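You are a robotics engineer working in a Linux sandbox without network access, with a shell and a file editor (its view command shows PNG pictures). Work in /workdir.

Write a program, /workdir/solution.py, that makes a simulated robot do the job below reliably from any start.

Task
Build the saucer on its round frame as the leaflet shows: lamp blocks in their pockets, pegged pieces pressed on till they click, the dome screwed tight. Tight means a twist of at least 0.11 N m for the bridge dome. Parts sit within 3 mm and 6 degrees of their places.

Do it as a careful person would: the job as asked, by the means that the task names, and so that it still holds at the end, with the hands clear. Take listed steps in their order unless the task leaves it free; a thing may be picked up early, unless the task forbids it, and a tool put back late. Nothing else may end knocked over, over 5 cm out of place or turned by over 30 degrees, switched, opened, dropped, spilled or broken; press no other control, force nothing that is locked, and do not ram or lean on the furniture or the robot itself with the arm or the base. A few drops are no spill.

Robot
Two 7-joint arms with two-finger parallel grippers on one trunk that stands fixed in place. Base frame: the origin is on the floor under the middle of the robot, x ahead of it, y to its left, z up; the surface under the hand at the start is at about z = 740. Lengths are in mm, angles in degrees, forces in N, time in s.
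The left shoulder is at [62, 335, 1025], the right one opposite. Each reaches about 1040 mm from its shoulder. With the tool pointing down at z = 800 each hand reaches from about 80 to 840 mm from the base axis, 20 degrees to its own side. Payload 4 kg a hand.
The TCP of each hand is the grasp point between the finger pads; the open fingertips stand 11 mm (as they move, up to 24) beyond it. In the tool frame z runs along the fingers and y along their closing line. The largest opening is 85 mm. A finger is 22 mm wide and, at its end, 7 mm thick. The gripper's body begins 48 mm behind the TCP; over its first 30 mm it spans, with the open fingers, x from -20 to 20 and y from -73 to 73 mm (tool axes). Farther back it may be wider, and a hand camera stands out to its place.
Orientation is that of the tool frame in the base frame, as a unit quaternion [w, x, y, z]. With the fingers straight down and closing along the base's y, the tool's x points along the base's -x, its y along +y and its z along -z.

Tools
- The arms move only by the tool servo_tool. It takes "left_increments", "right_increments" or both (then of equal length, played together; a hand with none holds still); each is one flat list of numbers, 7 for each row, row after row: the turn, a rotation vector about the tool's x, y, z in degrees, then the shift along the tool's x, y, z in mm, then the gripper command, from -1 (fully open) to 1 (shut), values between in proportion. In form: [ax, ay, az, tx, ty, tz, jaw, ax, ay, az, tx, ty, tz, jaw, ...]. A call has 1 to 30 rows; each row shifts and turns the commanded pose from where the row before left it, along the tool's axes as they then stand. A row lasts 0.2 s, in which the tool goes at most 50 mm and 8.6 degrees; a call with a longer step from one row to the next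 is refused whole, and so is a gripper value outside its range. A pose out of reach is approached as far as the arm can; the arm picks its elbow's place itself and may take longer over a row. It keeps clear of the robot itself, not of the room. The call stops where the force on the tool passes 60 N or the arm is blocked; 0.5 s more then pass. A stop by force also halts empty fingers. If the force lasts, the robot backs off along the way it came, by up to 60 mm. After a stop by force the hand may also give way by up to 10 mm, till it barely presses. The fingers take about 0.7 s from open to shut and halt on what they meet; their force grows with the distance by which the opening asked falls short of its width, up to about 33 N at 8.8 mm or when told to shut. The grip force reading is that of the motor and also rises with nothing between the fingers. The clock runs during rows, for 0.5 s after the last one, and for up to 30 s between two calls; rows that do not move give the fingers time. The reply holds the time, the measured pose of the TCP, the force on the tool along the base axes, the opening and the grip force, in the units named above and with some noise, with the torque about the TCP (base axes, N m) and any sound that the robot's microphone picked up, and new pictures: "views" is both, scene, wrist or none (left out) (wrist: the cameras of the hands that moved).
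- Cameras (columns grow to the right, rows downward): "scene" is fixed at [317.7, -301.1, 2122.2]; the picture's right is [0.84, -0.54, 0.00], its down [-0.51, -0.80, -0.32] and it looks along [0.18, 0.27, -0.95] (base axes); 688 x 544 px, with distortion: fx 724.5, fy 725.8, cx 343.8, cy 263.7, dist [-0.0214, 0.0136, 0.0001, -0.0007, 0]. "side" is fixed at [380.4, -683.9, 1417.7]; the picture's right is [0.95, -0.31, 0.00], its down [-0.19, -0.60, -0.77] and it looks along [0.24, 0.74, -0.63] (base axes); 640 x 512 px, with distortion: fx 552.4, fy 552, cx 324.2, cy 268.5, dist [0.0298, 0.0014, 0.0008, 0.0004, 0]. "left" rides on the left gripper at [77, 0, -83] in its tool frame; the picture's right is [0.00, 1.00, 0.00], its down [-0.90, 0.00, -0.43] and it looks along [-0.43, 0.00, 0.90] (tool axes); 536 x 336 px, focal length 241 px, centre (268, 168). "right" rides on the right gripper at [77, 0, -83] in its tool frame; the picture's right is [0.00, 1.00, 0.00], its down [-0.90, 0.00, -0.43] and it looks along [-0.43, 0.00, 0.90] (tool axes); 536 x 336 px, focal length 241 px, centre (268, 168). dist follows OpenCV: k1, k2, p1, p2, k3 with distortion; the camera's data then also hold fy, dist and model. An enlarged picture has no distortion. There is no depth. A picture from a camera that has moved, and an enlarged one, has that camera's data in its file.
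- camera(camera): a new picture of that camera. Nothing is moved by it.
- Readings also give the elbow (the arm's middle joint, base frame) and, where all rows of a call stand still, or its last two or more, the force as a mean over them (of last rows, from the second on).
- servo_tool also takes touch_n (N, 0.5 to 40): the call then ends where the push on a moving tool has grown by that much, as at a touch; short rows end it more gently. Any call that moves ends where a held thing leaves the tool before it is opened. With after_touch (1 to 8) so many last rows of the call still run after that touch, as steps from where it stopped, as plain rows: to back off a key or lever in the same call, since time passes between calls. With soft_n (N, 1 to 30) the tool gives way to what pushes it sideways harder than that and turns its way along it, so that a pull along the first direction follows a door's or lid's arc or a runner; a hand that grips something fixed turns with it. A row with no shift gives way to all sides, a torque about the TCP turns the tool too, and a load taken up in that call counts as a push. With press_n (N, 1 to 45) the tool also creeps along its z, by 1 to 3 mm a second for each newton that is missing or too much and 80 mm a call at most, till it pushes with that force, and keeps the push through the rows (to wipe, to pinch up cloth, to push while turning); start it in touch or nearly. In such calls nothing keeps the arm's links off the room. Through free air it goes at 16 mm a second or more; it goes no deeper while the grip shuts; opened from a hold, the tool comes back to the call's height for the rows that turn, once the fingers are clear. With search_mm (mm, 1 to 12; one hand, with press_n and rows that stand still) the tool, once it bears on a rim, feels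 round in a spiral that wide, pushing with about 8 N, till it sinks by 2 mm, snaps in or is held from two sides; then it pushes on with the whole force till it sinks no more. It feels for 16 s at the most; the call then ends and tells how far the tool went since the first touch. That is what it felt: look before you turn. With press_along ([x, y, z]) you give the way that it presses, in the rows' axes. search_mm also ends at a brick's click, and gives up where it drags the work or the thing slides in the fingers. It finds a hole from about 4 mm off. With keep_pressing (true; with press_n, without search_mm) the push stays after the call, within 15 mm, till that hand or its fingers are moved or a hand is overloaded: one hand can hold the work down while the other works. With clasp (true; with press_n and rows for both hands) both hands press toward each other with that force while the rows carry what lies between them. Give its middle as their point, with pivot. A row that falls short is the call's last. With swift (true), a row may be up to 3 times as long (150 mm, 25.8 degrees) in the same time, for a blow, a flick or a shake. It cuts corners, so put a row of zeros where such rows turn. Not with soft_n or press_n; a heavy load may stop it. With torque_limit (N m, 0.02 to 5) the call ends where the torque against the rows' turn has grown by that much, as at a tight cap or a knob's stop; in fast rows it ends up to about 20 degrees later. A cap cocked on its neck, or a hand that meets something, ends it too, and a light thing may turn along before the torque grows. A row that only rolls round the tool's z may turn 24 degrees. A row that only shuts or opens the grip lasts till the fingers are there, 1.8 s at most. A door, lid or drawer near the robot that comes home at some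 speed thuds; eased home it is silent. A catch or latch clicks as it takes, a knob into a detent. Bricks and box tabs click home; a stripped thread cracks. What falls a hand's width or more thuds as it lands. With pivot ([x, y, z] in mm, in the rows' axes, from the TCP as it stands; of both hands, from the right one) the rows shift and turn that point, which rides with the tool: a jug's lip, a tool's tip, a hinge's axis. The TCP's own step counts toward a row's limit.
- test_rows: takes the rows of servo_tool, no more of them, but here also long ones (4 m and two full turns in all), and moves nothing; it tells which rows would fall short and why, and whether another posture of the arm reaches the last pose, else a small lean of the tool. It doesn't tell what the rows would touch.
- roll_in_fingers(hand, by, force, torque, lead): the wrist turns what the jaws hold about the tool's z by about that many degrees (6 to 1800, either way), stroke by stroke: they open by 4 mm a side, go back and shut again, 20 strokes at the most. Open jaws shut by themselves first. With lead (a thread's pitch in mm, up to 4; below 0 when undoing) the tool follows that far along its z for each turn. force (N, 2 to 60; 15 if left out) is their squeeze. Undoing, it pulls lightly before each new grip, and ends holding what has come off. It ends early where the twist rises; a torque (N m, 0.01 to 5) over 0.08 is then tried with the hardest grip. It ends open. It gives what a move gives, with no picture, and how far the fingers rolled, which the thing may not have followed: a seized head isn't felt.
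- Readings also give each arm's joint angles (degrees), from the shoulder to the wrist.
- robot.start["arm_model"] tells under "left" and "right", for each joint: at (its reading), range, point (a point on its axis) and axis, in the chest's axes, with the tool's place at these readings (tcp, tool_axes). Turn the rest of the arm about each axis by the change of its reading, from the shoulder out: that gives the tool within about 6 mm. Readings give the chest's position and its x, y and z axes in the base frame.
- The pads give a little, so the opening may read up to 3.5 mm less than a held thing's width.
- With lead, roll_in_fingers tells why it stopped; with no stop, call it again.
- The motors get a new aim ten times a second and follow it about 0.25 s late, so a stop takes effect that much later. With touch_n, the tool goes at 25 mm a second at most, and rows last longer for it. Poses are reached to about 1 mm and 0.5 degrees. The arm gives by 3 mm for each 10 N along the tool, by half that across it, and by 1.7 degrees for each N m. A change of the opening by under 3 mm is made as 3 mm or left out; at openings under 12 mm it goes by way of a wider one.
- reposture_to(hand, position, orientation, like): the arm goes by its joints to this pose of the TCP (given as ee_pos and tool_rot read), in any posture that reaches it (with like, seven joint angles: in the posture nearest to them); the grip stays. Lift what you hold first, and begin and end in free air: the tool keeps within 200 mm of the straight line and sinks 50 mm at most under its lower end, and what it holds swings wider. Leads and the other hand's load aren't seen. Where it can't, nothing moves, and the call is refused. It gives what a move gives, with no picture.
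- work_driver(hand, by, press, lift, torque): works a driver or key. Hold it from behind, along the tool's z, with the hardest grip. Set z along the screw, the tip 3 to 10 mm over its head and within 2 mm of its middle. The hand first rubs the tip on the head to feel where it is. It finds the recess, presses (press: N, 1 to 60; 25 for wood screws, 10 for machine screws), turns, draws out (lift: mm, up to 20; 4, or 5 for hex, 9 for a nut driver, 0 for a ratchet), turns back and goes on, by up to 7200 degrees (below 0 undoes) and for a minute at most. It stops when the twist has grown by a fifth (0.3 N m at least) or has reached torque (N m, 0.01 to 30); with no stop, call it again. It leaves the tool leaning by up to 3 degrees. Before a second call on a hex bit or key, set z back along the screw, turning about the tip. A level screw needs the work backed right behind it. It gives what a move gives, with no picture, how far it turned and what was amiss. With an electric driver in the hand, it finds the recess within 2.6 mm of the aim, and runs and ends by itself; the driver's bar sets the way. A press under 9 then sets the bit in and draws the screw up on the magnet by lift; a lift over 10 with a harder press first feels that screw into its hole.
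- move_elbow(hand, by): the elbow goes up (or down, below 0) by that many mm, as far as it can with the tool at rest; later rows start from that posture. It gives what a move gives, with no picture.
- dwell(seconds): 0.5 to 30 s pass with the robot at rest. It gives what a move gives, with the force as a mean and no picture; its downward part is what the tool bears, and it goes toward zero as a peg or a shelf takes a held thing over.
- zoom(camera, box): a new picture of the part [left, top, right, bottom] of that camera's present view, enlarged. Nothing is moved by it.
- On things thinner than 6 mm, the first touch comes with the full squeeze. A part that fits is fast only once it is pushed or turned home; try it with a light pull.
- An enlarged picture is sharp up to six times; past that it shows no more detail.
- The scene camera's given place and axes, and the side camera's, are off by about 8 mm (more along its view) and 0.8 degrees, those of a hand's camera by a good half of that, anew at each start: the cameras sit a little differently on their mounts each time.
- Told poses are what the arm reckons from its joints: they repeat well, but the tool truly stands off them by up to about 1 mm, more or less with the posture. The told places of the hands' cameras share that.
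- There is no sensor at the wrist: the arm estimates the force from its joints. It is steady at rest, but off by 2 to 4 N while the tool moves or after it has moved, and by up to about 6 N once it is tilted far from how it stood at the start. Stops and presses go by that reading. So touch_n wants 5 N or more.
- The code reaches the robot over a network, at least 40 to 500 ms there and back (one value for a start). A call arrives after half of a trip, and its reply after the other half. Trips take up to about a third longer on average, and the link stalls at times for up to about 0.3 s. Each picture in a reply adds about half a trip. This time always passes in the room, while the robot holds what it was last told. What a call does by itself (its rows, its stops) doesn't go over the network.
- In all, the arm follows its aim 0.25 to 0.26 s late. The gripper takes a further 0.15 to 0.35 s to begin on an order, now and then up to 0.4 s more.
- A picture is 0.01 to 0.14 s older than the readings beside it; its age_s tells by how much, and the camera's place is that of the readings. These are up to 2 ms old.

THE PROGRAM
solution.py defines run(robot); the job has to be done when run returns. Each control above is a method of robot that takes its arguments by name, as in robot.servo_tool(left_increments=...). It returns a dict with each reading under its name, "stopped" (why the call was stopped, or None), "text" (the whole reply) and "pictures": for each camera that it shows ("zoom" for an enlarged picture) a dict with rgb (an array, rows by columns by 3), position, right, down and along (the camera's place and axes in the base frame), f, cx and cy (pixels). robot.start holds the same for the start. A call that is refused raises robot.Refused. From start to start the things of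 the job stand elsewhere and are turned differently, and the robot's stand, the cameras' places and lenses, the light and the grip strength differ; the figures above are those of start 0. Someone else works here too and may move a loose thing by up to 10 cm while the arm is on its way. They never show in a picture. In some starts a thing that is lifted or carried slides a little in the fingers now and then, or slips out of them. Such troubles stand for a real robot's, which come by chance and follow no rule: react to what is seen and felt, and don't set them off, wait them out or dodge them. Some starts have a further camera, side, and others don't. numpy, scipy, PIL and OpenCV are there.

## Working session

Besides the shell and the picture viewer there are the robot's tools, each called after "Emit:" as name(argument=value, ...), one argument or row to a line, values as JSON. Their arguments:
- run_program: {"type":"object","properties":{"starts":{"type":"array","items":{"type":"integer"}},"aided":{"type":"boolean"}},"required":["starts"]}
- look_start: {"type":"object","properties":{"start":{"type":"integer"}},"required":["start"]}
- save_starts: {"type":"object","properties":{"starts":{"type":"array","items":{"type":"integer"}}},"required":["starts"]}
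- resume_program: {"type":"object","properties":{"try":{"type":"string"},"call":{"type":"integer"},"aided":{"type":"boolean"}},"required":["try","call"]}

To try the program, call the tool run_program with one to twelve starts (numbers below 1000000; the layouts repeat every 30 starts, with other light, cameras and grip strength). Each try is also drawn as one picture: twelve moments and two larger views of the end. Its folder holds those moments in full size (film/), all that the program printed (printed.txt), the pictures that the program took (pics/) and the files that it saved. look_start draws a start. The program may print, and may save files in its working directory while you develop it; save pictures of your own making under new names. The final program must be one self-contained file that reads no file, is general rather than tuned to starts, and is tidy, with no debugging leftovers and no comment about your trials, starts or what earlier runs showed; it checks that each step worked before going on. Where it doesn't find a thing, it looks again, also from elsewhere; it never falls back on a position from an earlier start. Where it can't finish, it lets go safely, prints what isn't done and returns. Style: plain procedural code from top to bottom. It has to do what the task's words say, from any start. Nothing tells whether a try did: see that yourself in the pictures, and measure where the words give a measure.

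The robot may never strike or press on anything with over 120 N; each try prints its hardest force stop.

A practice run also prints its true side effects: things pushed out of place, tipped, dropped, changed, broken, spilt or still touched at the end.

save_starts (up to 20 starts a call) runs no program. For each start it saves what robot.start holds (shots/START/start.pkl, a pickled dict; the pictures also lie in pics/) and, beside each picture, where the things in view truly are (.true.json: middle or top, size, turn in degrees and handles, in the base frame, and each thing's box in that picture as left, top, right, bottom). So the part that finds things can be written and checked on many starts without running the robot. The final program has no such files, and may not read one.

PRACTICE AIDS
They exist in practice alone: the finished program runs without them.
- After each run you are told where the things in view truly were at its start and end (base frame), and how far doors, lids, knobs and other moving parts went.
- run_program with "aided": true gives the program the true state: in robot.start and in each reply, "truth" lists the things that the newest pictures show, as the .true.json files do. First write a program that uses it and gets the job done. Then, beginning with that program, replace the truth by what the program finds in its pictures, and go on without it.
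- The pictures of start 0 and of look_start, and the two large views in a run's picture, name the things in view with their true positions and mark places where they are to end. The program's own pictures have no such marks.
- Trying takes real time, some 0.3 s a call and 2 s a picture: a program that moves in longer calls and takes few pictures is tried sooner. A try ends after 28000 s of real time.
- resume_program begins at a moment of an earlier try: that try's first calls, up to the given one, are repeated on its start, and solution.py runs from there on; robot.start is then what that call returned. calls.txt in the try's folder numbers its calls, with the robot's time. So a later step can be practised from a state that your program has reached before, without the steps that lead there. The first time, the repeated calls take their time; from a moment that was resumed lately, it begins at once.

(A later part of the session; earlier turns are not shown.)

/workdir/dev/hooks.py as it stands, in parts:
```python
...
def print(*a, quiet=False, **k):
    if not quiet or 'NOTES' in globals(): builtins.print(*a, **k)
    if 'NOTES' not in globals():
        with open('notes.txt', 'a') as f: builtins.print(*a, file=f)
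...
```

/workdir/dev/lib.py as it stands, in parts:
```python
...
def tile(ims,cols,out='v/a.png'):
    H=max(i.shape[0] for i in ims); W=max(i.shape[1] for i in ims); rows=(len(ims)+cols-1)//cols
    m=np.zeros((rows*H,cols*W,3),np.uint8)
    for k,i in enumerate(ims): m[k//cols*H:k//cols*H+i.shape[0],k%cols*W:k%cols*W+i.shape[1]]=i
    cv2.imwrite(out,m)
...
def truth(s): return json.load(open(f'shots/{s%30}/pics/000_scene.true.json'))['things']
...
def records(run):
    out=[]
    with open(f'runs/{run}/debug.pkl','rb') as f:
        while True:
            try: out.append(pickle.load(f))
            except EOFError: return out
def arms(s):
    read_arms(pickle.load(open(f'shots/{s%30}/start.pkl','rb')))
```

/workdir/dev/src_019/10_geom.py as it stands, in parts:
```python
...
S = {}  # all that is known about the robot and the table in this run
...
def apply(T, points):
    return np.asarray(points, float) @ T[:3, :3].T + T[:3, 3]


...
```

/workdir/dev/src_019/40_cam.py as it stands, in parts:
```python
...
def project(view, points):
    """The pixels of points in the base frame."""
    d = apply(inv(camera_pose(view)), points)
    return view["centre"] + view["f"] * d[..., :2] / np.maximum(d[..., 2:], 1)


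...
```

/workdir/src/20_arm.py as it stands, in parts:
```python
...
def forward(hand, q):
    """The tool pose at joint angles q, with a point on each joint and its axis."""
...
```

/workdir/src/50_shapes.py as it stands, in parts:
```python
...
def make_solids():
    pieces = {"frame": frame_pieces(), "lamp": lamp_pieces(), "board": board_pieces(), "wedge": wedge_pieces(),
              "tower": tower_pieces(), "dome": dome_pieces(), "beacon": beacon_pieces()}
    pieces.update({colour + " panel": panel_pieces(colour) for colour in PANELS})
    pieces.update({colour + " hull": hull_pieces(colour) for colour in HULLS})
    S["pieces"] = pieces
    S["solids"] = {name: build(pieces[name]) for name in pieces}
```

```bash
cd /workdir && cat src/60_fit.py src/65_search.py dev/hooks.py dev/lib.py dev/ed.py dev/sum.sh
```

```text
# ---------------------------------------------------------------- fitting a solid's edges to pictures

def span_in_box(starts, rays, low, high):
    """The shares of their lengths at which rays enter and leave a box."""
    rays = np.where(np.abs(rays) < 1e-9, 1e-9, rays)
    a, b = (low - starts) / rays, (high - starts) / rays
    return np.maximum(np.minimum(a, b).max(-1), 0), np.minimum(np.maximum(a, b).min(-1), 1)


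def behind(solid, pose, points, eye):
    """Which points a solid hides from the eye."""
    starts = apply(inv(pose), points)
    rays = apply(inv(pose), eye) - starts
    enter, leave = span_in_box(starts, rays, solid["low"], solid["high"])
    hidden = leave > enter
    shares = enter[hidden, None] + (leave - enter)[hidden, None] * np.linspace(0, 1, 28) ** 1.5
    hidden[hidden] = contains(solid, starts[hidden, None] + shares[..., None] * rays[hidden, None]).any(1)
    return hidden


def in_sight(solid, pose, view, points, normals, others=()):
    """Which surface points lie in the picture, hidden neither by solids nor by the fingers."""
    eye = camera_pose(view)[:3, 3]
    pixels = project(view, points)
    seen = ((pixels > 4) & (pixels < np.array(view["rgb"].shape[1::-1]) - 5)).all(1)
    starts = apply(inv(view["tool"]), points[seen])[:, None]
    boxes = gripper_boxes(view["gap"])[:8] + [[-1.2, -0.5, 0], [1.2, 0.5, 1.2]]
    enter, leave = span_in_box(starts, apply(inv(view["tool"]), eye) - starts, boxes[:, 0], boxes[:, 1])
    seen[seen] = (leave < enter).all(1)
    lifted = points + 0.7 * normals + 0.5 * units(eye - points)
    for other in [(solid, pose), *others]:
        seen[seen] = ~behind(*other, lifted[seen], eye)
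    return seen


def facing_edges(solid, pose, towards):
    """The creases and outlines that face an eye: points, directions, outward normals and how clear they are."""
    edges = solid["edges"] @ pose[:3, :3].T
    points, directions, normals = edges[:, 0] + pose[:3, 3], edges[:, 1], edges[:, 2:]
    front = (normals * (towards - points)[:, None]).sum(2) > 0
    crease = (normals[:, 0] * normals[:, 1]).sum(1) < 0.85
    shown = (front[:, 0] != front[:, 1]) | (front[:, 0] & crease)
    normals = normals[shown] * front[shown, :, None]
    lit = normals[:, :, 2].max(1)
    clear = np.interp(lit, [0.2, 0.8], [0.3, 1.0])
    return points[shown], directions[shown], units(normals.sum(1)), clear


def evenly(keep, stretches, most):
    """The numbers of some of the kept edges, evenly spread over their length."""
    lengths = np.linalg.norm(stretches, axis=1) * keep
    return np.nonzero(np.diff(np.floor(np.cumsum(lengths) / max(lengths.sum() / most, 1.0)), prepend=0))[0]


def visible_edges(solid, pose, view, others=(), most=700):
    points, directions, normals, clear = facing_edges(solid, pose, camera_pose(view)[:3, 3])
    keep = evenly(in_sight(solid, pose, view, points, normals, others), directions, most)
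    return apply(inv(pose), points[keep]), units(directions[keep]) @ pose[:3, :3], clear[keep]


def smoothed(view, level):
    """The picture, made smaller by so many halvings."""
    if level not in view.setdefault("levels", {}):
        view["levels"][level] = cv2.pyrDown(smoothed(view, level - 1)) if level else cv2.GaussianBlur(
            view["rgb"].astype(np.float32), (0, 0), 0.7)
    return view["levels"][level]


def find_edges(view, pixels, normals, reach):
    """Looks along each normal for the nearest clear edge.  Gives its offset in pixels and its strength."""
    level = int(np.clip(np.log2(reach / 4.5), 0, 3))
    scale = 2 ** level
    offsets = np.arange(-np.ceil(2 * reach / scale) - 2, np.ceil(2 * reach / scale) + 3) / 2
    line = pixels[:, None] / scale + offsets[:, None] * normals[:, None]
    beside = 1.3 * normals[:, None, ::-1] * [1, -1]
    colours = sum(cv2.remap(smoothed(view, level), (line + side * beside).astype(np.float32), None,
                            cv2.INTER_CUBIC, borderMode=cv2.BORDER_REPLICATE) for side in (-1, 0, 1)) / 3
    slope = np.linalg.norm(colours[:, 2:] - colours[:, :-2], axis=2)
    before, here, after, offsets = slope[:, :-2], slope[:, 1:-1], slope[:, 2:], offsets[2:-2] * scale
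    strength = np.where((here >= before) & (here > after), here / (here + 15), 0)
    best = np.arange(len(pixels)), np.argmax(strength * np.exp(-0.5 * (offsets / reach) ** 2), 1)
    fine = 0.25 * scale * (before[best] - after[best]) / np.minimum(before[best] - 2 * here[best] + after[best], -1e-6)
    return offsets[best[1]] + np.clip(fine, -scale / 4, scale / 4), strength[best]


def edge_rows(solid, pose, view, edges, reach):
    """For each edge point: how a motion of the solid shifts it, its miss (both in mm) and its strength."""
    camera = camera_pose(view)
    points = apply(pose, edges[0])
    pixels = project(view, points)
    normals = units((project(view, points + 0.1 * edges[1] @ pose[:3, :3].T) - pixels)[:, ::-1] * [1, -1])
    local = apply(inv(camera), points)
    size = np.maximum(local[:, 2], 20) / view["f"]
    pull = np.c_[normals, -(normals * local[:, :2]).sum(1) / np.maximum(local[:, 2], 20)] @ camera[:3, :3].T
    offsets, strength = find_edges(view, pixels, normals, np.clip(reach / size.mean(), 1.6, 50))
    levers = np.radians(np.cross(points - apply(pose, solid["centre"]), pull))
    return np.c_[pull, levers], offsets * size, strength, size.mean()


def nudged(solid, pose, step):
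    return shift(step[:3]) @ about(apply(pose, solid["centre"]), step[3:]) @ pose


def fit(solid, pose, views, reaches=(5, 3, 2, 1, 0.5), doubt=(10, 10, 10, 15, 15, 15), others=(), axes=np.eye(4)):
    """Moves a solid till its edges lie on those of the pictures.

    The search for edges narrows through the reaches.  The doubt tells how far the given pose may be off,
    along and about the given axes.  Gives the pose, the share of the edges that were met, and the information matrix.
    """
    weigh = np.kron(np.eye(2), axes[:3, :3]) / doubt
    prior, start = weigh @ weigh.T, pose
    met, information = 0.0, prior
    for reach in reaches:
        seen = [(view, visible_edges(solid, pose, view, others)) for view in views]
        seen = [(view, edges) for view, edges in seen if len(edges[0]) > 8]
        if not seen:
            return pose, 0.0, prior
        clear = np.concatenate([edges[2] for _, edges in seen])
        for _ in range(2):
            rows = [edge_rows(solid, pose, view, edges, reach) for view, edges in seen]
            J, miss, strength = (np.concatenate([row[i] for row in rows]) for i in range(3))
            pixel = np.concatenate([np.full(len(row[1]), row[3]) for row in rows])
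            spread = np.maximum(reach / 3, 0.5 * pixel + 0.05)
            gone = np.r_[apply(pose, solid["centre"]) - apply(start, solid["centre"]), rotvec(pose @ inv(start))]
            step = np.zeros(6)
            for softness in (2, 1.5, 1, 1):
                close = 1 / (1 + ((miss - J @ step) / (softness * spread)) ** 2)
                weights = 0.15 * clear * strength ** 2 * (close / spread) ** 2
                information = J.T @ (weights[:, None] * J) + prior
                step = np.linalg.solve(information, J.T @ (weights * miss) - prior @ gone)
            pose = nudged(solid, pose, step)
        hits = np.minimum(1.6 * strength, 1) * np.exp(-((miss - J @ step) / (pixel + 0.25)) ** 2)
        met = hits @ clear / clear.sum()
    return pose, met, information


def around(pose, mm):
    """A pose, and others in a ring about it."""
    return [pose] + [shift(polar(mm, angle)) @ pose for angle in range(0, 360, 45)]


def best_fit(solid, starts, views, *arguments, **options):
    """Fits from the first start.  Unless that is very good, a clearly better fit from another start replaces it."""
    first = fit(solid, starts[0], views, *arguments, **options)
    others = [fit(solid, start, views, *arguments, **options) for start in starts[1:] if first[1] < 0.85]
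    return max([first] + [other for other in others if other[1] > first[1] + 0.08], key=lambda result: result[1])


# ---------------------------------------------------------------- finding a solid in pictures

def tints(rgb):
    rgb = np.log(rgb.astype(np.float32) + 4)
    return np.stack([rgb[..., 0] - rgb[..., 1], rgb[..., 2] - rgb[..., 1], np.log(np.exp(rgb).mean(-1))], -1)


def colour_cast(views):
    """How far a camera's tints are off, judged by the mat."""
    pixels = np.concatenate([tints(view["rgb"][::4, ::4]).reshape(-1, 3) for view in views])[:, :2]
    return np.median(pixels[pixels[:, 0] < -0.22], 0) - TINTS["mat"][:2]


def true_tints(view, rgb):
    """Tints without the camera's cast, and brightness against that of the mat."""
    if "cast" not in view:
        pixels = tints(view["rgb"][::4, ::4]).reshape(-1, 3) - [*S["cast"][view["hand"]], 0]
        shades = np.where(pixels[:, 0] < -0.22, 0, np.where(pixels[:, 1] < -0.25, 0.33, 0.5))
        mat = pixels[:, 0] < -0.22
        lit = mat if mat.mean() > 0.1 else pixels[:, 2] > np.median(pixels[:, 2]) - 0.5
        view["cast"] = np.array([*S["cast"][view["hand"]], np.median((pixels[:, 2] - shades)[lit])], np.float32)
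    return tints(rgb) - view["cast"]


def likeness(values, colour):
    """How well tints agree with a colour, from 0 to 1."""
    a, b, spread_a, spread_b, dark, bright = TINTS[colour]
    off = np.maximum(dark - values[..., 2], 0) + np.maximum(values[..., 2] - bright, 0)
    return np.exp(-np.hypot((values[..., 0] - a) / spread_a, (values[..., 1] - b) / spread_b) ** 3 - (off / 0.2) ** 2)


def ground(view, pixels, z):
    """Where the rays of pixels meet a level plane."""
    camera = camera_pose(view)
    pixels = np.asarray(pixels, float)
    rays = np.concatenate([(pixels - view["centre"]) / view["f"], 1 + 0 * pixels[..., :1]], -1) @ camera[:3, :3].T
    return camera[:3, 3] + rays * (camera[2, 3] - z) / np.maximum(-rays[..., 2:], 0.5)


def level_view(view, grid, cell):
    """The true tints that a picture shows on a grid of points, its colours there, and where it shows them."""
    pixels = project(view, grid).astype(np.float32)
    size = np.linalg.norm(camera_pose(view)[2, 3] - grid[0, 0, 2]) / view["f"]
    level = int(np.clip(np.log2(cell / size), 0, 3))
    rgb = cv2.remap(smoothed(view, level), pixels / 2 ** level, None, cv2.INTER_LINEAR, borderMode=cv2.BORDER_REPLICATE)
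    return true_tints(view, rgb), rgb, ((pixels > 1) & (pixels < np.array(view["rgb"].shape[1::-1]) - 2)).all(-1)


def level_grid(low, high, cell, z):
    x, y = np.meshgrid(np.arange(low[0], high[0], cell), np.arange(low[1], high[1], cell), indexing="ij")
    return np.stack([x, y, z + 0 * x], -1)


def covered(view, grid, points):
    """Where a thing, given by some points, and a margin around it hide a level grid from a camera."""
    eye, corner = camera_pose(view)[:3, 3], grid[0, 0]
    points = points[points[:, 2] < eye[2] - 40]
    cell, mask = grid[1, 0, 0] - corner[0], np.zeros(grid.shape[:2], np.uint8)
    if len(points):
        cells = (eye + (points - eye) * (eye[2] - corner[2]) / (eye[2] - points[:, 2:]) - corner) / cell
        outline = cv2.convexHull(np.round(cells[:, 1::-1]).astype(np.int32))
        cv2.polylines(cv2.fillConvexPoly(mask, outline, 1), [outline], True, 1, int(16 / cell))
    return mask > 0


def plan(view, cell):
    """A picture redrawn as from straight above, with a blurred map of the directions of its edges."""
    if cell not in view.setdefault("plans", {}):
        corners = ground(view, [[0, 0], [WIDTH, 0], [0, HEIGHT], [WIDTH, HEIGHT]], S["table"] + 20)
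        grid = level_grid(corners.min(0), corners.max(0), cell, S["table"] + 20)
        values, rgb, shown = level_view(view, grid, cell)
        shown &= ~covered(view, grid, S["leaflet"])
        gx, gy = (cv2.Sobel(rgb, -1, *order) / 8 for order in ((0, 1), (1, 0)))
        xx, yy, xy = (gx * gx).sum(2), (gy * gy).sum(2), (gx * gy).sum(2)
        field = np.stack([yy - xx, -2 * xy], -1) * (shown / (xx + yy + 15 ** 2))[..., None]
        view["plans"][cell] = {"grid": grid, "tints": values, "shown": shown, "colours": {},
                               "field": 1.5 * cv2.GaussianBlur(field.astype(np.float32), (0, 0), 1.0)}
    return view["plans"][cell]


def colour_map(flat, colour):
    if colour not in flat["colours"]:
        flat["colours"][colour] = (likeness(flat["tints"], colour) * flat["shown"]).astype(np.float32)
    return flat["colours"][colour]


def upper_spots(solid, pose, sees):
    """The spots of a solid that face up and are seen, by their colours."""
    points, normals = apply(pose, solid["spots"][:, 0]), solid["spots"][:, 1] @ pose[:3, :3].T
    keep = normals[:, 2] > 0.6
    keep[keep] = sees(points[keep], normals[keep])
    groups = {COLOURS[c]: points[keep & (solid["colours"] == c)] for c in np.unique(solid["colours"][keep])}
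    return {colour: group[::len(group) // 40 + 1] for colour, group in groups.items() if len(group) > 2}


def template(solid, lie):
    """What a solid that lies a certain way shows from straight above."""
    pose = lie @ shift(-solid["centre"])

    def sees(points, normals):
        return ~behind(solid, pose, points + 0.7 * normals + 0.5 * UP, 1e4 * UP)

    points, stretches, normals, clear = facing_edges(solid, pose, 1e4 * UP)
    keep = evenly((clear > 0.6) & sees(points, normals), stretches, 30 + 2 * solid["size"])
    return {"pose": pose, "edges": points[keep], "angles": np.degrees(np.arctan2(*stretches[keep, 1::-1].T)),
            "spots": upper_spots(solid, pose, sees), "top": points[keep, 2].mean(),
            "foot": apply(pose, solid["points"])[:, 2].min()}


def lies(name):
    """The ways that a thing may lie, as turns from upright."""
    if name == "lamp":
        return [turn([0, pitch, 0]) @ turn([roll, 0, 0])
                for roll, pitch in ((0, 0), (45, 0), (90, 0), (0, 38), (90, 38), (0, 90))]
    if name == "wedge":
        sides = [turn([side * roll, 0, 0]) @ yaw(-side * 11.5) for side in (1, -1) for roll in (45, 90, 125, 155)]
        return [np.eye(4), turn([180, 0, 0])] + sides
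    if name == "board":
        return [np.eye(4)] + [turn(polar(lean, axis)) for lean in (28, 48) for axis in range(0, 360, 90)]
    pitches = {"beacon": [45, 90], "dome": [18, 33], "tower": [16]}.get(name, [])
    return [np.eye(4)] + [turn([0, pitch, 0]) for pitch in pitches]


def guesses(name, view, allowed):
    """Rough poses of a thing in one picture, each with a score.  allowed tells where its middle may be."""
    solid = S["solids"][name]
    cell = 1.0 if solid["size"] < 25 else 2.0 if solid["size"] < 100 else 2.5
    flat, eye, found = plan(view, cell), camera_pose(view)[:3, 3], []
    if "templates" not in solid:
        solid["templates"] = [template(solid, lie) for lie in lies(name)]
    for shape in solid["templates"]:
        scale = (eye[2] - S["table"] - 20) / (eye[2] - S["table"] - 8 - shape["top"] + shape["foot"]) / cell
        likely = flat["shown"].copy()
        for colour, spots in shape["spots"].items():
            width = 2 * int(scale * np.hypot(*spots[:, :2].T).max()) + 3
            wanted = 0.25 * scale ** 2 * CELL ** 2 * min(solid["areas"][colour], 0.5 * (width / scale / CELL) ** 2)
            if name != "frame" or colour == "grey":
                likely &= cv2.boxFilter(colour_map(flat, colour), -1, (width, width), normalize=False) > wanted
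        cells = np.argwhere(likely)[allowed(flat["grid"][likely])]
        stride = int(np.sqrt(len(cells) / 1500)) + 1
        cells = cells[(cells % stride == 0).all(1)]
        if not len(cells):
            continue
        rim = int(scale * solid["size"]) + 2
        rows = flat["shown"].shape[1] + 2 * rim
        starts = (cells + rim) @ [rows, 1]
        field = np.pad(flat["field"][..., 0] + 1j * flat["field"][..., 1], rim).ravel()
        maps = {colour: np.pad(colour_map(flat, colour), rim).ravel() for colour in shape["spots"]}
        angles = np.arange(0, 360, min(12, 200 * cell / solid["size"]))
        angles = angles[:1] if name in ROUND and tilt(shape["pose"]) < 1 else angles
        scores = np.zeros((len(angles), len(cells)))
        for i, angle in enumerate(angles):
            def places(points):
                return starts[:, None] + np.round(scale * apply(yaw(angle), points)[:, :2]).astype(int) @ [rows, 1]

            wave = np.exp(-2j * np.radians(shape["angles"] + angle)).astype(np.complex64)
            scores[i] = (field[places(shape["edges"])] @ wave).real / len(wave)
            scores[i] += np.mean([maps[colour][places(spots)].mean(1) for colour, spots in shape["spots"].items()], 0)
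        for _ in range(8 if name == "lamp" else 2):
            i, k = np.unravel_index(np.argmax(scores), scores.shape)
            pose = stood(solid, yaw(angles[i]) @ shape["pose"], shape["top"], eye, flat["grid"][tuple(cells[k])])
            found.append((scores[i, k], pose))
            near = np.hypot(*(cells - cells[k]).T) * cell < 0.6 * solid["size"]
            scores[np.ix_(np.abs(wrap(angles - np.array(angles[i]))) < (999 if name == "lamp" else 40), near)] = 0
    return found


def support(points):
    """The height of the mat or the table under points."""
    return S["table"] + MAT * on_mat(points)


def over_frame(points):
    """How high the frame, as far as it is built, stands over the mat under points."""
    solid = S["solids"]["frame"]
    return np.maximum(solid["top"][cells_of(solid, apply(inv(S["frame"]), points))], 0) if "frame" in S else 0.0


def stood(solid, pose, top, eye, through):
    """Stands a centred solid on what is under it so that its top, seen from the eye, shows at a given point."""
    position = through
    for _ in range(2):
        points = apply(shift(*position[:2], 0) @ pose, solid["points"][::5])
        low = points[:, 2] < points[:, 2].min() + 3
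        raised = 0 if solid is S["solids"]["frame"] else np.percentile(over_frame(points[low]), 80)
        z = support(points[low]).mean() + raised - points[:, 2].min()
        position = eye + (through - eye) * (z + top - eye[2]) / (through[2] - eye[2]) - top * UP
    return shift(position) @ pose


def colours_met(solid, pose, views, others=()):
    """How well the pictures show a solid's colours where they belong, from 0 to 1."""
    shares = {}
    for view in views:
        spots = upper_spots(solid, pose, lambda points, normals: in_sight(solid, pose, view, points, normals, others))
        for colour, points in spots.items():
            u, v = np.round(project(view, points)).astype(int).T
            shares.setdefault(colour, []).extend(likeness(true_tints(view, smoothed(view, 0)[v, u]), colour))
    return np.mean([np.mean(share) for share in shares.values()]) if shares else 0.0


def showing(views, solid, pose, most=3):
    """The pictures that show a solid's middle, those from steepest above first."""
    middle = apply(pose, solid["centre"])
    views = [view for view in views if (np.abs(project(view, middle) - [WIDTH / 2, HEIGHT / 2]) < [WIDTH / 2, HEIGHT / 2]).all()]
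    return sorted(views, key=lambda view: unit(middle - camera_pose(view)[:3, 3])[2])[:most]


def lights_showing(pose, view):
    """How squarely a lamp block's top faces a camera, and how much yellower it is where the lights belong."""
    spots = np.array([[x, y, 12.2] for y in (0, -3.2, 3.2) for x in (-7, 0, 7)])
    points = apply(pose, spots)
    if not in_sight(S["solids"]["lamp"], pose, view, points, np.tile(pose[:3, 2], (9, 1))).all():
        return 0.0, 0.0
    blue = tints(cv2.remap(smoothed(view, 0), project(view, points[None]).astype(np.float32), None, cv2.INTER_LINEAR))[0, :, 1]
    return unit(camera_pose(view)[:3, 3] - points[1]) @ pose[:3, 2], np.median(blue[3:]) - blue[:3].mean()


def right_way_up(pose, views):
    """A lamp block's outline fits two ways.  Its top shows the lights in some picture, its bottom in none."""
    poses = pose, pose @ about([0, 0, 6], [180, 0, 0])
    sights = [(*lights_showing(poses[face], view), face) for face in (0, 1) for view in views]
    _, yellower, face = max(sights, key=lambda sight: sight[1] * min(sight[0], 0.4))
    return poses[face if yellower > 0.1 else 1 - max(sights)[2]]


def levelled(solid, pose):
    """A pose set exactly level, where the thing lies nearly so on flat ground."""
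    axis = max((sign * pose[:3, i] for i in range(3) for sign in (1, -1)), key=lambda axis: axis[2])
    points = apply(pose, solid["points"])
    if angle_between(axis, UP) > 5 or np.ptp(support(points) + over_frame(points)) > 0:
        return pose
    return about(apply(pose, solid["centre"]), unit(np.cross(axis, UP)) * angle_between(axis, UP)) @ pose


def sunk(solid, pose):
    """The share of a solid that would lie inside the frame."""
    points = apply(pose, solid["points"])
    heights = over_frame(points)
    return np.mean((heights > 0) & (points[:, 2] < S["frame"][2, 3] + heights - 2))


def refined(name, pose, views, reaches=(6, 4, 3, 2, 1)):
    """How well the pictures agree with a rough pose once it is fitted to them, and that pose."""
    solid = S["solids"][name]
    views = showing(views, solid, pose)
    others = [(S["solids"]["frame"], S["frame"])] if name != "frame" and on_frame(apply(pose, solid["centre"]), 30) else []
    scale = np.clip(solid["size"] / 30, 0.6, 1)
    pose, met, _ = fit(solid, pose, views, [scale * reach for reach in reaches], (5, 5, 4, 12, 12, 12), others)
    if name == "lamp" and views:
        pose, met, _ = fit(solid, right_way_up(pose, views), views, [0.5], others=others)
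    return (2 * met + colours_met(solid, pose, views, others)) / 3 - (sunk(solid, pose) if others else 0), pose


def search(name, views, allowed, tries, alike):
    """The poses at which the pictures may show a thing, the best first, each with its agreement.

    So many guesses are tried in all, and so many at one place.
    """
    solid, places, found = S["solids"][name], [], []
    for score, pose in sorted((g for view in views for g in guesses(name, view, allowed)), key=lambda guess: -guess[0]):
        place = apply(pose, solid["centre"])
        near = sum(np.hypot(*(place - other)[:2]) < 0.8 * solid["size"] for other in places)
        if score > 0.45 and len(places) < tries and near < alike:
            places.append(place)
            found.append(refined(name, pose, views))
    found = [(score, pose) for score, pose in found if allowed(apply(pose, [solid["centre"]]))[0]]
    return sorted(found, key=lambda entry: -entry[0])

import pickle, time, os
DEBUG = []; CALLS = [0]; T0 = time.process_time()
def strip(x):
    if isinstance(x, dict): return {k: strip(v) for k, v in x.items() if k not in ("levels", "plans", "cast") or "rgb" not in x}
    if isinstance(x, (list, tuple)): return type(x)(strip(v) for v in x)
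    return x
def state(): return strip({k: v for k, v in S.items() if k not in ("robot", "solids", "pieces", "reply")})
def keep(*a):
    with open('debug.pkl', 'ab') as f: pickle.dump(strip(a) + ({'done': len(S['done']), 'mount': S['mount']},), f)
def note(*a):
    print("   ", *[np.round(x, 2).tolist() if isinstance(x, (np.ndarray, float)) else x for x in a], flush=True, quiet=True)
import builtins
def print(*a, quiet=False, **k):
    if not quiet or 'NOTES' in globals(): builtins.print(*a, **k)
    if 'NOTES' not in globals():
        with open('notes.txt', 'a') as f: builtins.print(*a, file=f)
def log(name, arguments, reply):
    for l in reply["text"].splitlines():
        if l.startswith('heard') and 'snap' not in l: note('!!', name, l)
    if name in ('reposture_to',): note(name, arguments.get('hand'))
    if 'left_elbow' in reply:
        with open('elbows.txt', 'a') as f: builtins.print(reply['time'], name, reply['left_elbow'], reply['right_elbow'], reply['left_joint angles'], reply['right_joint angles'], file=f)
    if reply['stopped'] and not ('touch_n' in arguments or 'press_n' in arguments): note('!! stopped', name, reply['stopped'])
def checkpoint(name):
    print(len(S['done']), name, 't', S['reply']['time'], 'cpu', round(time.process_time() - T0), flush=True, quiet=True)
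    pickle.dump({**state(), 'time': S['reply']['time']}, open('cp%02d.pkl' % len(S['done']), 'wb'))
    pickle.dump(state(), open('state.pkl', 'wb'))
def restore(path):
    S.update(pickle.load(open(path, 'rb'))); make_solids()
    for name, seat in S['done']: S['pieces']['frame'] += moved(seat, *S['pieces'][name])
    S['solids']['frame'] = build(S['pieces']['frame'])
import pickle,sys,glob,time,json,os
os.chdir('/workdir')
exec(compile(''.join(open(f).read() for f in sorted(glob.glob('src/*.py'))),'solution_dev','exec'))
np.set_printoptions(precision=2,suppress=True,linewidth=160)
S['mount']={h:MOUNT for h in HANDS}
S['table']=740.0
def old_view(f,hand='right',gap=85):
    p=pickle.load(open(f,'rb'))
    p=p[0] if isinstance(p,(tuple,list)) else p
    told=shift(p['position']); told[:3,:3]=Rotation.from_matrix(np.stack([p['right'],p['down'],p['along']],1)).as_matrix()
    return dict(hand=hand,tool=told@inv(MOUNT),gap=gap,f=p['f'],rgb=p['rgb'],centre=np.array([p['cx'],p['cy']])-.5)
def draw(view,things,scale=1,others=(),crop=None):
    im=cv2.resize(view['rgb'][:,:,::-1],None,fx=scale,fy=scale,interpolation=cv2.INTER_CUBIC).copy()
    al=[]
    for solid,pose in things:
        e=visible_edges(solid,pose,view,others,most=5000)
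        for (u,v),c in zip(project(view,apply(pose,e[0])),e[2]):
            al.append((u*scale,v*scale))
            cv2.circle(im,(int(((u+.5)*scale-.5)*16),int(((v+.5)*scale-.5)*16)),12,(255,0,255) if c>.6 else (255,255,0),-1,cv2.LINE_AA,4)
    if crop and al:
        c=((np.min(al,0)+np.max(al,0))/2).astype(int); im=cv2.getRectSubPix(im,crop,(float(c[0]),float(c[1])))
    return im
def tile(ims,cols,out='v/a.png'):
    H=max(i.shape[0] for i in ims); W=max(i.shape[1] for i in ims); rows=(len(ims)+cols-1)//cols
    m=np.zeros((rows*H,cols*W,3),np.uint8)
    for k,i in enumerate(ims): m[k//cols*H:k//cols*H+i.shape[0],k%cols*W:k%cols*W+i.shape[1]]=i
    cv2.imwrite(out,m)
def show(T): return '%s yaw %.1f tilt %.1f'%(np.round(T[:3,3],2),heading(T[:3,0]),angle_between(T[:3,2],UP))
SURV=(18,20,22,23,26,4,5,21,28,29,15,11)
def truth(s): return json.load(open(f'shots/{s%30}/pics/000_scene.true.json'))['things']
def tname(n):
    w=n.split()
    return w[0]+' panel' if 'panel' in n else w[0]+' hull' if 'hull' in n else 'lamp' if 'lamp' in n else 'tower' if 'tower' in n else n
def tpose(t):
    n=tname(t['name']); a=90+PANELS[n.split()[0]] if 'panel' in n else 90+HULLS[n.split()[0]] if 'hull' in n else 0
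    p=apply(yaw(a),S['solids'][n]['points']); c=(p.min(0)+p.max(0))/2
    return shift(t['centre'])@yaw(t['yaw'])@shift(-c)@yaw(a)
def best_views(V,p,k=3,margin=30):
    out=[]
    for v in V:
        uv=project(v,p)
        if (uv>margin).all() and (uv<np.array([536,336])-margin).all(): out.append((np.hypot(*(camera_pose(v)[:2,3]-p[:2])),v))
    return [v for d,v in sorted(out,key=lambda x:x[0])[:k]]
NOTES=1
exec(open('dev/hooks.py').read())
def keep(*a): pass
S.update({"failed grips":[]},done=[],loose=[],leaflet=np.zeros((0,3)),busy=set())
def records(run):
    out=[]
    with open(f'runs/{run}/debug.pkl','rb') as f:
        while True:
            try: out.append(pickle.load(f))
            except EOFError: return out
def arms(s):
    read_arms(pickle.load(open(f'shots/{s%30}/start.pkl','rb')))
import os; os.chdir('/workdir')
def sub(f,a,b):
    s=open(f).read(); assert s.count(a)==1,(f,s.count(a),a); open(f,'w').write(s.replace(a,b))
def func(f,name,new):
    import re
    s=open(f).read(); a=s.index('def %s('%name); m=re.search(r'\n\n\n(?=\S)',s[a:]); b=a+m.start()+1 if m else len(s)
    open(f,'w').write(s[:a]+new.strip('\n')+'\n'+s[b:]) if new.strip() else open(f,'w').write(s[:a]+s[b+2:])
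#!/bin/bash
# summary of runs: troubles, detours and the last line
for r in /workdir/runs/$1*; do echo "== $(basename $r) $(grep -E '^[0-9]+ .* t ' $r/notes.txt | tail -1)"; grep -nE '^[a-zA-Z]|!!|detour|Traceback' $r/notes.txt | grep -v 'rose to the torque' | cut -c1-${2:-170} | head -${3:-30}; done
```

```bash
cd /workdir && cat runs/020_start18/notes.txt | cut -c1-220 | tail -50; tail -8 runs/020_start18/elbows.txt; tail -12 runs/020_start18/calls.txt | cut -c1-250; ls runs/020_start18
```

```text
    frame 0.57 [520.41, -37.25, 751.87] -0.08
    left 8 [-0.36, 5.89, 2.47, 0.1, 0.32, 0.22, -1.31, -1.94, 0.37, 0.06, 0.0, -0.07] 0.52
    right 8 [-0.37, 1.21, 6.74, 0.19, -0.01, 0.25, 0.42, -0.13, -0.69, 0.01, -0.03, 0.06] 0.44
    found yellow panel 0.89 [350.51, 322.63, 757.46] 3.72
    found blue panel 0.89 [675.44, 330.89, 753.69] 6.45
    found red panel 0.81 [485.96, 173.39, 757.14] 2.02
    found orange panel 0.85 [637.23, 187.18, 756.0] 1.75
    found green panel 0.88 [485.84, 312.65, 758.66] 2.21
    found teal hull 0.94 [400.06, -241.09, 765.58] 0.43
    found purple hull 0.94 [612.55, -235.23, 764.88] 0.23
    found black panel 0.96 [387.64, 173.66, 759.75] 2.16
    found white hull 0.93 [315.15, -378.47, 757.5] 16.23
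    found tower 0.84 [544.38, -388.98, 777.73] 0.36
    found board 0.89 [462.6, -389.0, 758.72] 0.86
    found dome 0.71 [609.6, -387.56, 756.43] 3.52
    found beacon 0.88 [677.04, -322.69, 746.09] 2.4
    inspect wedge left 0.23 [0.23, 0.22, 0.21, 0.21, 0.2, 0.19, 0.19, 0.17] [272.55, 492.19, 760.71] 6.05
    reposture_to left
    inspect lamp left 0.91 [0.91, 0.91, 0.64, 0.62, 0.62, 0.54, 0.51, 0.5] [355.12, 65.74, 756.73] 0.24
    found lamp 0.81 [355.11, 65.74, 756.73] 0.0
    inspect lamp left 0.89 [0.89, 0.89, 0.69, 0.69, 0.59, 0.53, 0.47, 0.45] [360.14, -25.46, 757.5] 0.31
    found lamp 0.79 [360.14, -25.46, 757.5] 0.0
    inspect lamp left 0.87 [0.87, 0.86, 0.57, 0.56, 0.47, 0.47, 0.44, 0.38] [332.0, 26.64, 756.98] 0.61
    mat 0.6 [-1.29, -0.0, 0.06]
    found lamp 0.75 [332.0, 26.64, 756.98] 0.6
    inspect lamp left 0.82 [0.82, 0.82, 0.59, 0.57, 0.53, 0.5, 0.49, 0.48] [375.76, 24.01, 757.48] 5.06
    found lamp 0.7 [375.77, 24.01, 757.49] 5.08
    inspect lamp right 0.84 [0.84, 0.72, 0.54, 0.53, 0.52, 0.49, 0.45, 0.35] [318.54, -125.54, 751.36] 37.69
    mat 0.76 [0.18, -0.0, -0.02]
    found lamp 0.66 [318.54, -125.54, 751.36] 37.72
    !! stopped servo_tool stopped in row 11 (left hand): the arm was blocked; the commanded pose is now the measured one
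the arm was stopped on its way
Not done: lamp, lamp, lamp, lamp, lamp, lamp, board, yellow panel, blue panel, red panel, black panel, orange panel, green panel, teal hull, white hull, purple hull, wedge, tower, dome, beacon
200.0 servo_tool [94.9, 125.9, 1390.8] [67.9, -334.1, 1446.1] [82.0, 29.2, 19.8, 127.7, 45.6, 19.0, -108.3] [26.9, 0.1, 42.2, 117.3, -0.5, 62.4, 15.6]
203.2 servo_tool [268.0, 223.1, 1374.9] [67.9, -334.1, 1446.1] [28.7, 34.1, -21.8, 103.9, 13.5, 46.7, -56.8] [26.9, 0.1, 42.2, 117.3, -0.5, 62.4, 15.6]
209.1 servo_tool [71.0, 340.0, 1445.1] [67.9, -334.1, 1446.1] [-20.4, 1.9, -5.8, 116.1, -0.1, 62.3, 14.8] [26.9, 0.1, 42.2, 117.3, -0.5, 62.4, 15.6]
213.4 servo_tool [71.0, 340.0, 1445.1] [171.7, -256.0, 1423.8] [-20.2, 1.9, -5.9, 116.1, 0.1, 62.3, 14.4] [36.0, 18.3, 15.1, 138.9, -44.2, 22.4, 74.4]
217.7 servo_tool [71.0, 340.0, 1445.1] [167.2, -207.1, 1413.0] [-20.2, 1.9, -5.9, 116.1, 0.1, 62.3, 14.4] [51.0, 22.5, 15.9, 125.3, -5.4, 33.4, 85.0]
223.1 servo_tool [71.0, 340.0, 1445.1] [68.1, -334.0, 1445.8] [-20.2, 1.9, -5.9, 116.1, 0.1, 62.3, 14.4] [28.1, 0.1, 43.4, 117.2, -0.3, 62.4, 15.4]
226.2 servo_tool [115.0, 410.1, 1434.0] [68.1, -334.0, 1445.8] [-52.0, 13.1, 14.0, 135.4, -32.2, 39.7, 90.7] [28.3, 0.1, 43.3, 117.3, -0.1, 62.3, 15.3]
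228.8 servo_tool [69.9, 339.0, 1445.0] [68.1, -334.0, 1445.8] [-20.9, 1.8, -6.8, 116.0, 0.3, 62.3, 13.9] [28.3, 0.1, 43.3, 117.3, -0.1, 62.3, 15.2]
86 200.0 s servo_tool
87 200.3 s zoom
88 203.2 s servo_tool
89 203.5 s zoom
90 209.1 s servo_tool
91 213.4 s servo_tool
92 213.7 s zoom
93 217.7 s servo_tool
94 218.0 s zoom
95 223.1 s servo_tool
96 226.2 s servo_tool
97 228.8 s servo_tool
calls.txt
debug.pkl
elbows.txt
film
film.png
notes.txt
pics
printed.txt
solution.py
```

```bash
cd /workdir && dev/sum.sh 020 200 30
```

```text
== 020_start1 19 beacon t 1321.8 cpu 80
129:    detour [('right', 24, 21.0, [471.0, -71.0, 751.0], 25)]
195:yellow panel: it has slid too far in the fingers
437:    detour [('right', 32, 24.5, [488.0, -110.0, 749.0], 0)]
476:beacon: it has slid too far in the fingers
496:The saucer is built.
== 020_start10 19 beacon t 1652.2 cpu 94
58:    detour [('right', 24, 34.0, [374.0, -44.0, 749.0], 0)]
122:    detour [('right', 12.4, 22.5, [377.0, -29.0, 754.0], 90)]
131:    detour [('right', 24, 22.5, [371.0, -23.0, 751.0], 25)]
160:    detour [('left', 12.4, 15.0, [376.0, 172.0, 754.0], 90)]
169:    detour [('left', 24, 18.0, [371.0, 165.0, 751.0], 25)]
508:beacon: it would not go home
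528:The saucer is built.
== 020_start12 19 beacon t 1268.7 cpu 68
448:beacon: it would not go home
486:beacon: it would not go home
527:beacon: it would not go home
549:The saucer is built.
== 020_start18 
31:    !! stopped servo_tool stopped in row 11 (left hand): the arm was blocked; the commanded pose is now the measured one
32:the arm was stopped on its way
33:Not done: lamp, lamp, lamp, lamp, lamp, lamp, board, yellow panel, blue panel, red panel, black panel, orange panel, green panel, teal hull, white hull, purple hull, wedge, tower, dome, beacon
== 020_start22 19 beacon t 1745.0 cpu 86
78:    detour [('left', 24, 21.0, [504.0, 87.0, 750.0], 0)]
143:    detour [('right', 24, 24.0, [471.0, 45.0, 752.0], 25)]
348:white hull: it has slid too far in the fingers
380:white hull: it has slid too far in the fingers
466:    detour [('right', 32, 24.5, [508.0, 89.0, 750.0], 0)]
505:beacon: it has slid too far in the fingers
516:beacon: it has slid too far in the fingers
530:beacon: it has slid too far in the fingers
554:The saucer is built.
== 020_start23 19 beacon t 1771.8 cpu 106
75:    detour [('left', 24, 18.0, [419.0, 169.0, 754.0], 90)]
84:    detour [('right', 24, 18.0, [403.0, 105.0, 751.0], 25)]
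113:    detour [('left', 24, 18.0, [422.0, -25.0, 751.0], 25)]
141:    detour [('right', 24, 18.0, [422.0, -22.0, 751.0], 25)]
168:    detour [('left', 24, 18.0, [422.0, -25.0, 751.0], 25)]
178:lamp: it is no longer where it was
291:blue panel: it has slid too far in the fingers
565:beacon: it would not go home
575:beacon: it has slid too far in the fingers
586:beacon: it has slid too far in the fingers
599:beacon: it has slid too far in the fingers
620:The saucer is built.
== 020_start26 19 beacon t 1326.1 cpu 84
129:    detour [('left', 24, 18.0, [331.0, 194.0, 751.0], 25)]
376:    detour [('right', 27.5, 12.0, [292.0, -202.0, 895.0], 65), ('left', 26, 10, [409.0, -241.0, 750.0], 0)]
466:The saucer is built.
== 020_start3 19 beacon t 1613.1 cpu 115
42:    detour [('left', 24, 15.0, [322.0, 66.0, 750.0], 0)]
52:lamp: it is no longer where it was
111:    detour [('left', 24, 18.0, [321.0, 46.0, 751.0], 25)]
140:    detour [('right', 24, 18.0, [321.0, 47.0, 751.0], 25)]
229:yellow panel: the fingers missed it
236:yellow panel: the fingers missed it
243:    !! stopped servo_tool stopped in row 6 (right hand): the arm was blocked (hand on the other arm); the commanded pose is now the measured one
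244:yellow panel: the fingers missed it
525:The saucer is built.
== 020_start6 19 beacon t 1355.7 cpu 105
136:    detour [('left', 24, 18.0, [371.0, -25.0, 752.0], 25)]
164:    detour [('right', 12.4, 48.5, [369.0, -20.0, 754.0], 90)]
173:    detour [('right', 24, 18.0, [371.0, -23.0, 752.0], 25)]
483:    detour [('right', 13.6, 18.0, [488.0, -108.0, 750.0], 0)]
508:The saucer is built.
== 020_start7 19 beacon t 1249.2 cpu 78
56:    detour [('left', 24, 21.0, [424.0, 66.0, 750.0], 0)]
161:board: it can't be made out in the fingers
469:The saucer is built.
== 020_start8 19 beacon t 1315.5 cpu 80
127:    detour [('left', 24, 21.0, [471.0, 28.0, 751.0], 25)]
447:The saucer is built.
== 020_start9 19 beacon t 1222.6 cpu 79
129:    detour [('left', 24, 18.0, [422.0, -25.0, 751.0], 25)]
420:beacon: it has slid too far in the fingers
433:beacon: it has slid too far in the fingers
446:beacon: it has slid too far in the fingers
461:beacon: it has slid too far in the fingers
481:The saucer is built.
```

View /workdir/runs/020_start18/film.png

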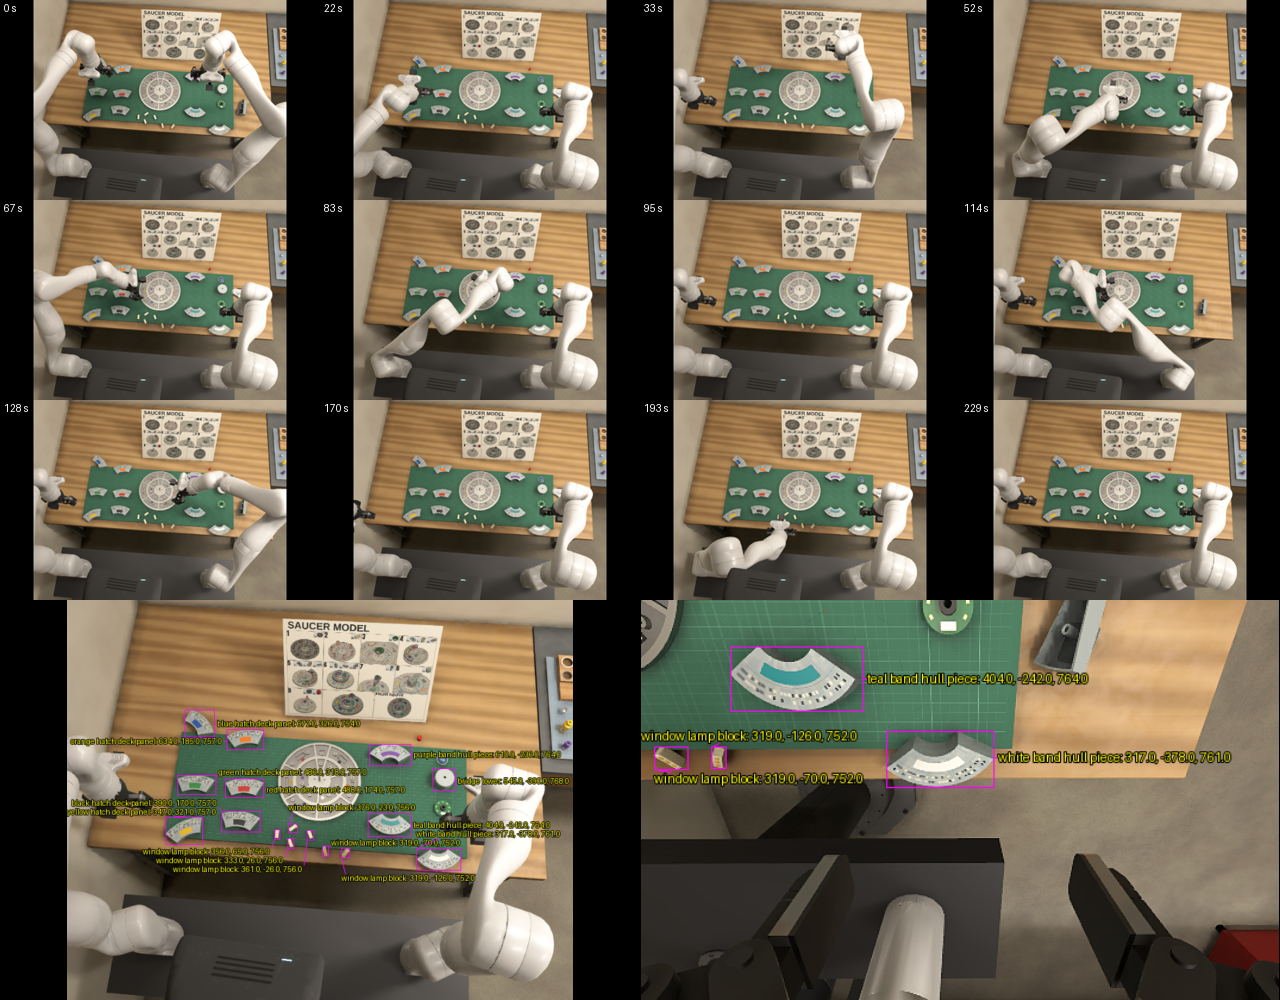

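```bash
cd /workdir && cat > dev/q1.py <<'E'
exec(open('lib.py').read())
arms(18)
q=np.array([-52.0, 13.1, 14.0, 135.4, -32.2, 39.7, 90.7])
T,p,a=forward('left',q); print(T); print(p)
for t in truth(18): print(t['name'],t['centre'],t.get('size'),t.get('yaw'))
R=records('020_start18')
for r in R:
    if r[0]=='found' and r[1] in('wedge','lamp'):
        make_solids() if 'solids' not in S else 0
        print(r[1],[(round(float(s),2),apply(p,S['solids'][r[1]]['centre']).round().tolist()) for s,p in r[2]])
E
cd dev && OMP_NUM_THREADS=1 python q1.py
```

```text
[[  0.97   0.     0.24 250.63]
 [  0.05  -0.98  -0.17 512.82]
 [  0.24   0.17  -0.96 871.59]
 [  0.     0.     0.     1.  ]]
[[  59.57  330.02  896.4 ]
 [  55.33  333.28 1024.8 ]
 [  79.65  374.81 1229.73]
 [ 114.74  409.8  1434.3 ]
 [ 157.08  511.37 1257.21]
 [ 175.79  564.44 1167.44]
 [ 216.31  536.54 1007.43]]
window lamp block [356.0, 65.0, 756.0] [24.0, 9.0, 13.0] 0.0
window lamp block [376.0, 23.0, 756.0] [24.0, 9.0, 13.0] 131.0
window lamp block [333.0, 26.0, 756.0] [24.0, 9.0, 13.0] 26.0
window lamp block [319.0, -70.0, 752.0] [24.0, 9.0, 13.0] 19.0
window lamp block [361.0, -26.0, 756.0] [24.0, 9.0, 13.0] -157.0
window lamp block [319.0, -126.0, 752.0] [24.0, 9.0, 13.0] -38.0
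bridge tower [545.0, -390.0, 768.0] [54.0, 53.0, 37.0] -90.0
red hatch deck panel [488.0, 174.0, 757.0] [93.0, 87.0, 15.0] -126.0
yellow hatch deck panel [347.0, 321.0, 757.0] [56.0, 108.0, 15.0] -156.0
blue hatch deck panel [672.0, 326.0, 754.0] [96.0, 76.0, 15.0] 75.0
green hatch deck panel [486.0, 318.0, 757.0] [96.0, 76.0, 15.0] 64.0
orange hatch deck panel [634.0, 185.0, 757.0] [56.0, 108.0, 15.0] 18.0
black hatch deck panel [390.0, 170.0, 757.0] [93.0, 87.0, 15.0] -53.0
purple band hull piece [610.0, -236.0, 764.0] [65.0, 109.0, 28.0] -156.0
white band hull piece [317.0, -378.0, 761.0] [117.0, 55.0, 28.0] -85.0
teal band hull piece [404.0, -242.0, 764.0] [65.0, 109.0, 28.0] 156.0
wedge [(0.66, [274.0, 507.0, 770.0]), (0.37, [276.0, 103.0, 761.0]), (0.35, [277.0, 117.0, 760.0]), (0.35, [424.0, 49.0, 769.0]), (0.34, [278.0, 116.0, 760.0]), (0.32, [293.0, 116.0, 760.0]), (0.28, [481.0, 89.0, 768.0])]
lamp [(0.81, [355.0, 66.0, 756.0]), (0.8, [356.0, 66.0, 757.0]), (0.79, [361.0, -25.0, 756.0]), (0.75, [333.0, 30.0, 753.0]), (0.72, [331.0, 26.0, 753.0]), (0.7, [376.0, 25.0, 755.0]), (0.66, [319.0, -125.0, 748.0]), (0.64, [354.0, 66.0, 754.0]), (0.61, [376.0, 24.0, 756.0]), (0.59, [317.0, -126.0, 743.0]), (0.58, [359.0, -28.0, 754.0]), (0.55, [285.0, 507.0, 752.0]), (0.54, [361.0, -24.0, 756.0]), (0.51, [358.0, -33.0, 762.0]), (0.49, [376.0, 23.0, 760.0]), (0.47, [379.0, 27.0, 763.0]), (0.47, [331.0, 20.0, 750.0]), (0.47, [319.0, -121.0, 750.0]), (0.45, [331.0, 23.0, 751.0]), (0.44, [364.0, -16.0, 760.0]), (0.44, [361.0, 60.0, 758.0]), (0.44, [325.0, -118.0, 756.0]), (0.42, [378.0, 14.0, 762.0]), (0.41, [337.0, 34.0, 761.0]), (0.41, [372.0, 35.0, 763.0]), (0.4, [366.0, -29.0, 762.0]), (0.4, [350.0, 70.0, 758.0]), (0.39, [328.0, -134.0, 757.0]), (0.37, [361.0, 71.0, 762.0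]), (0.36, [328.0, -75.0, 756.0])]
```

```bash
cd /workdir && cat > dev/q1.py <<'E'
exec(open('lib.py').read())
arms(18)
R=records('020_start18')
V=[r for r in R if r[0]=='survey'][0][1]
S['mount']=R[-1][-1]['mount']
ims=[]
for v in V:
    im=v['rgb'][:,:,::-1].copy()
    for p in ([274,507,770],[285,507,752]):
        u=project(v,np.array(p,float)); cv2.circle(im,(int(u[0]),int(u[1])),12,(255,0,255),1)
    ims.append(cv2.resize(im,None,fx=.75,fy=.75))
tile(ims,4)
E
cd dev && OMP_NUM_THREADS=1 python q1.py
```

```text
(no output)
```

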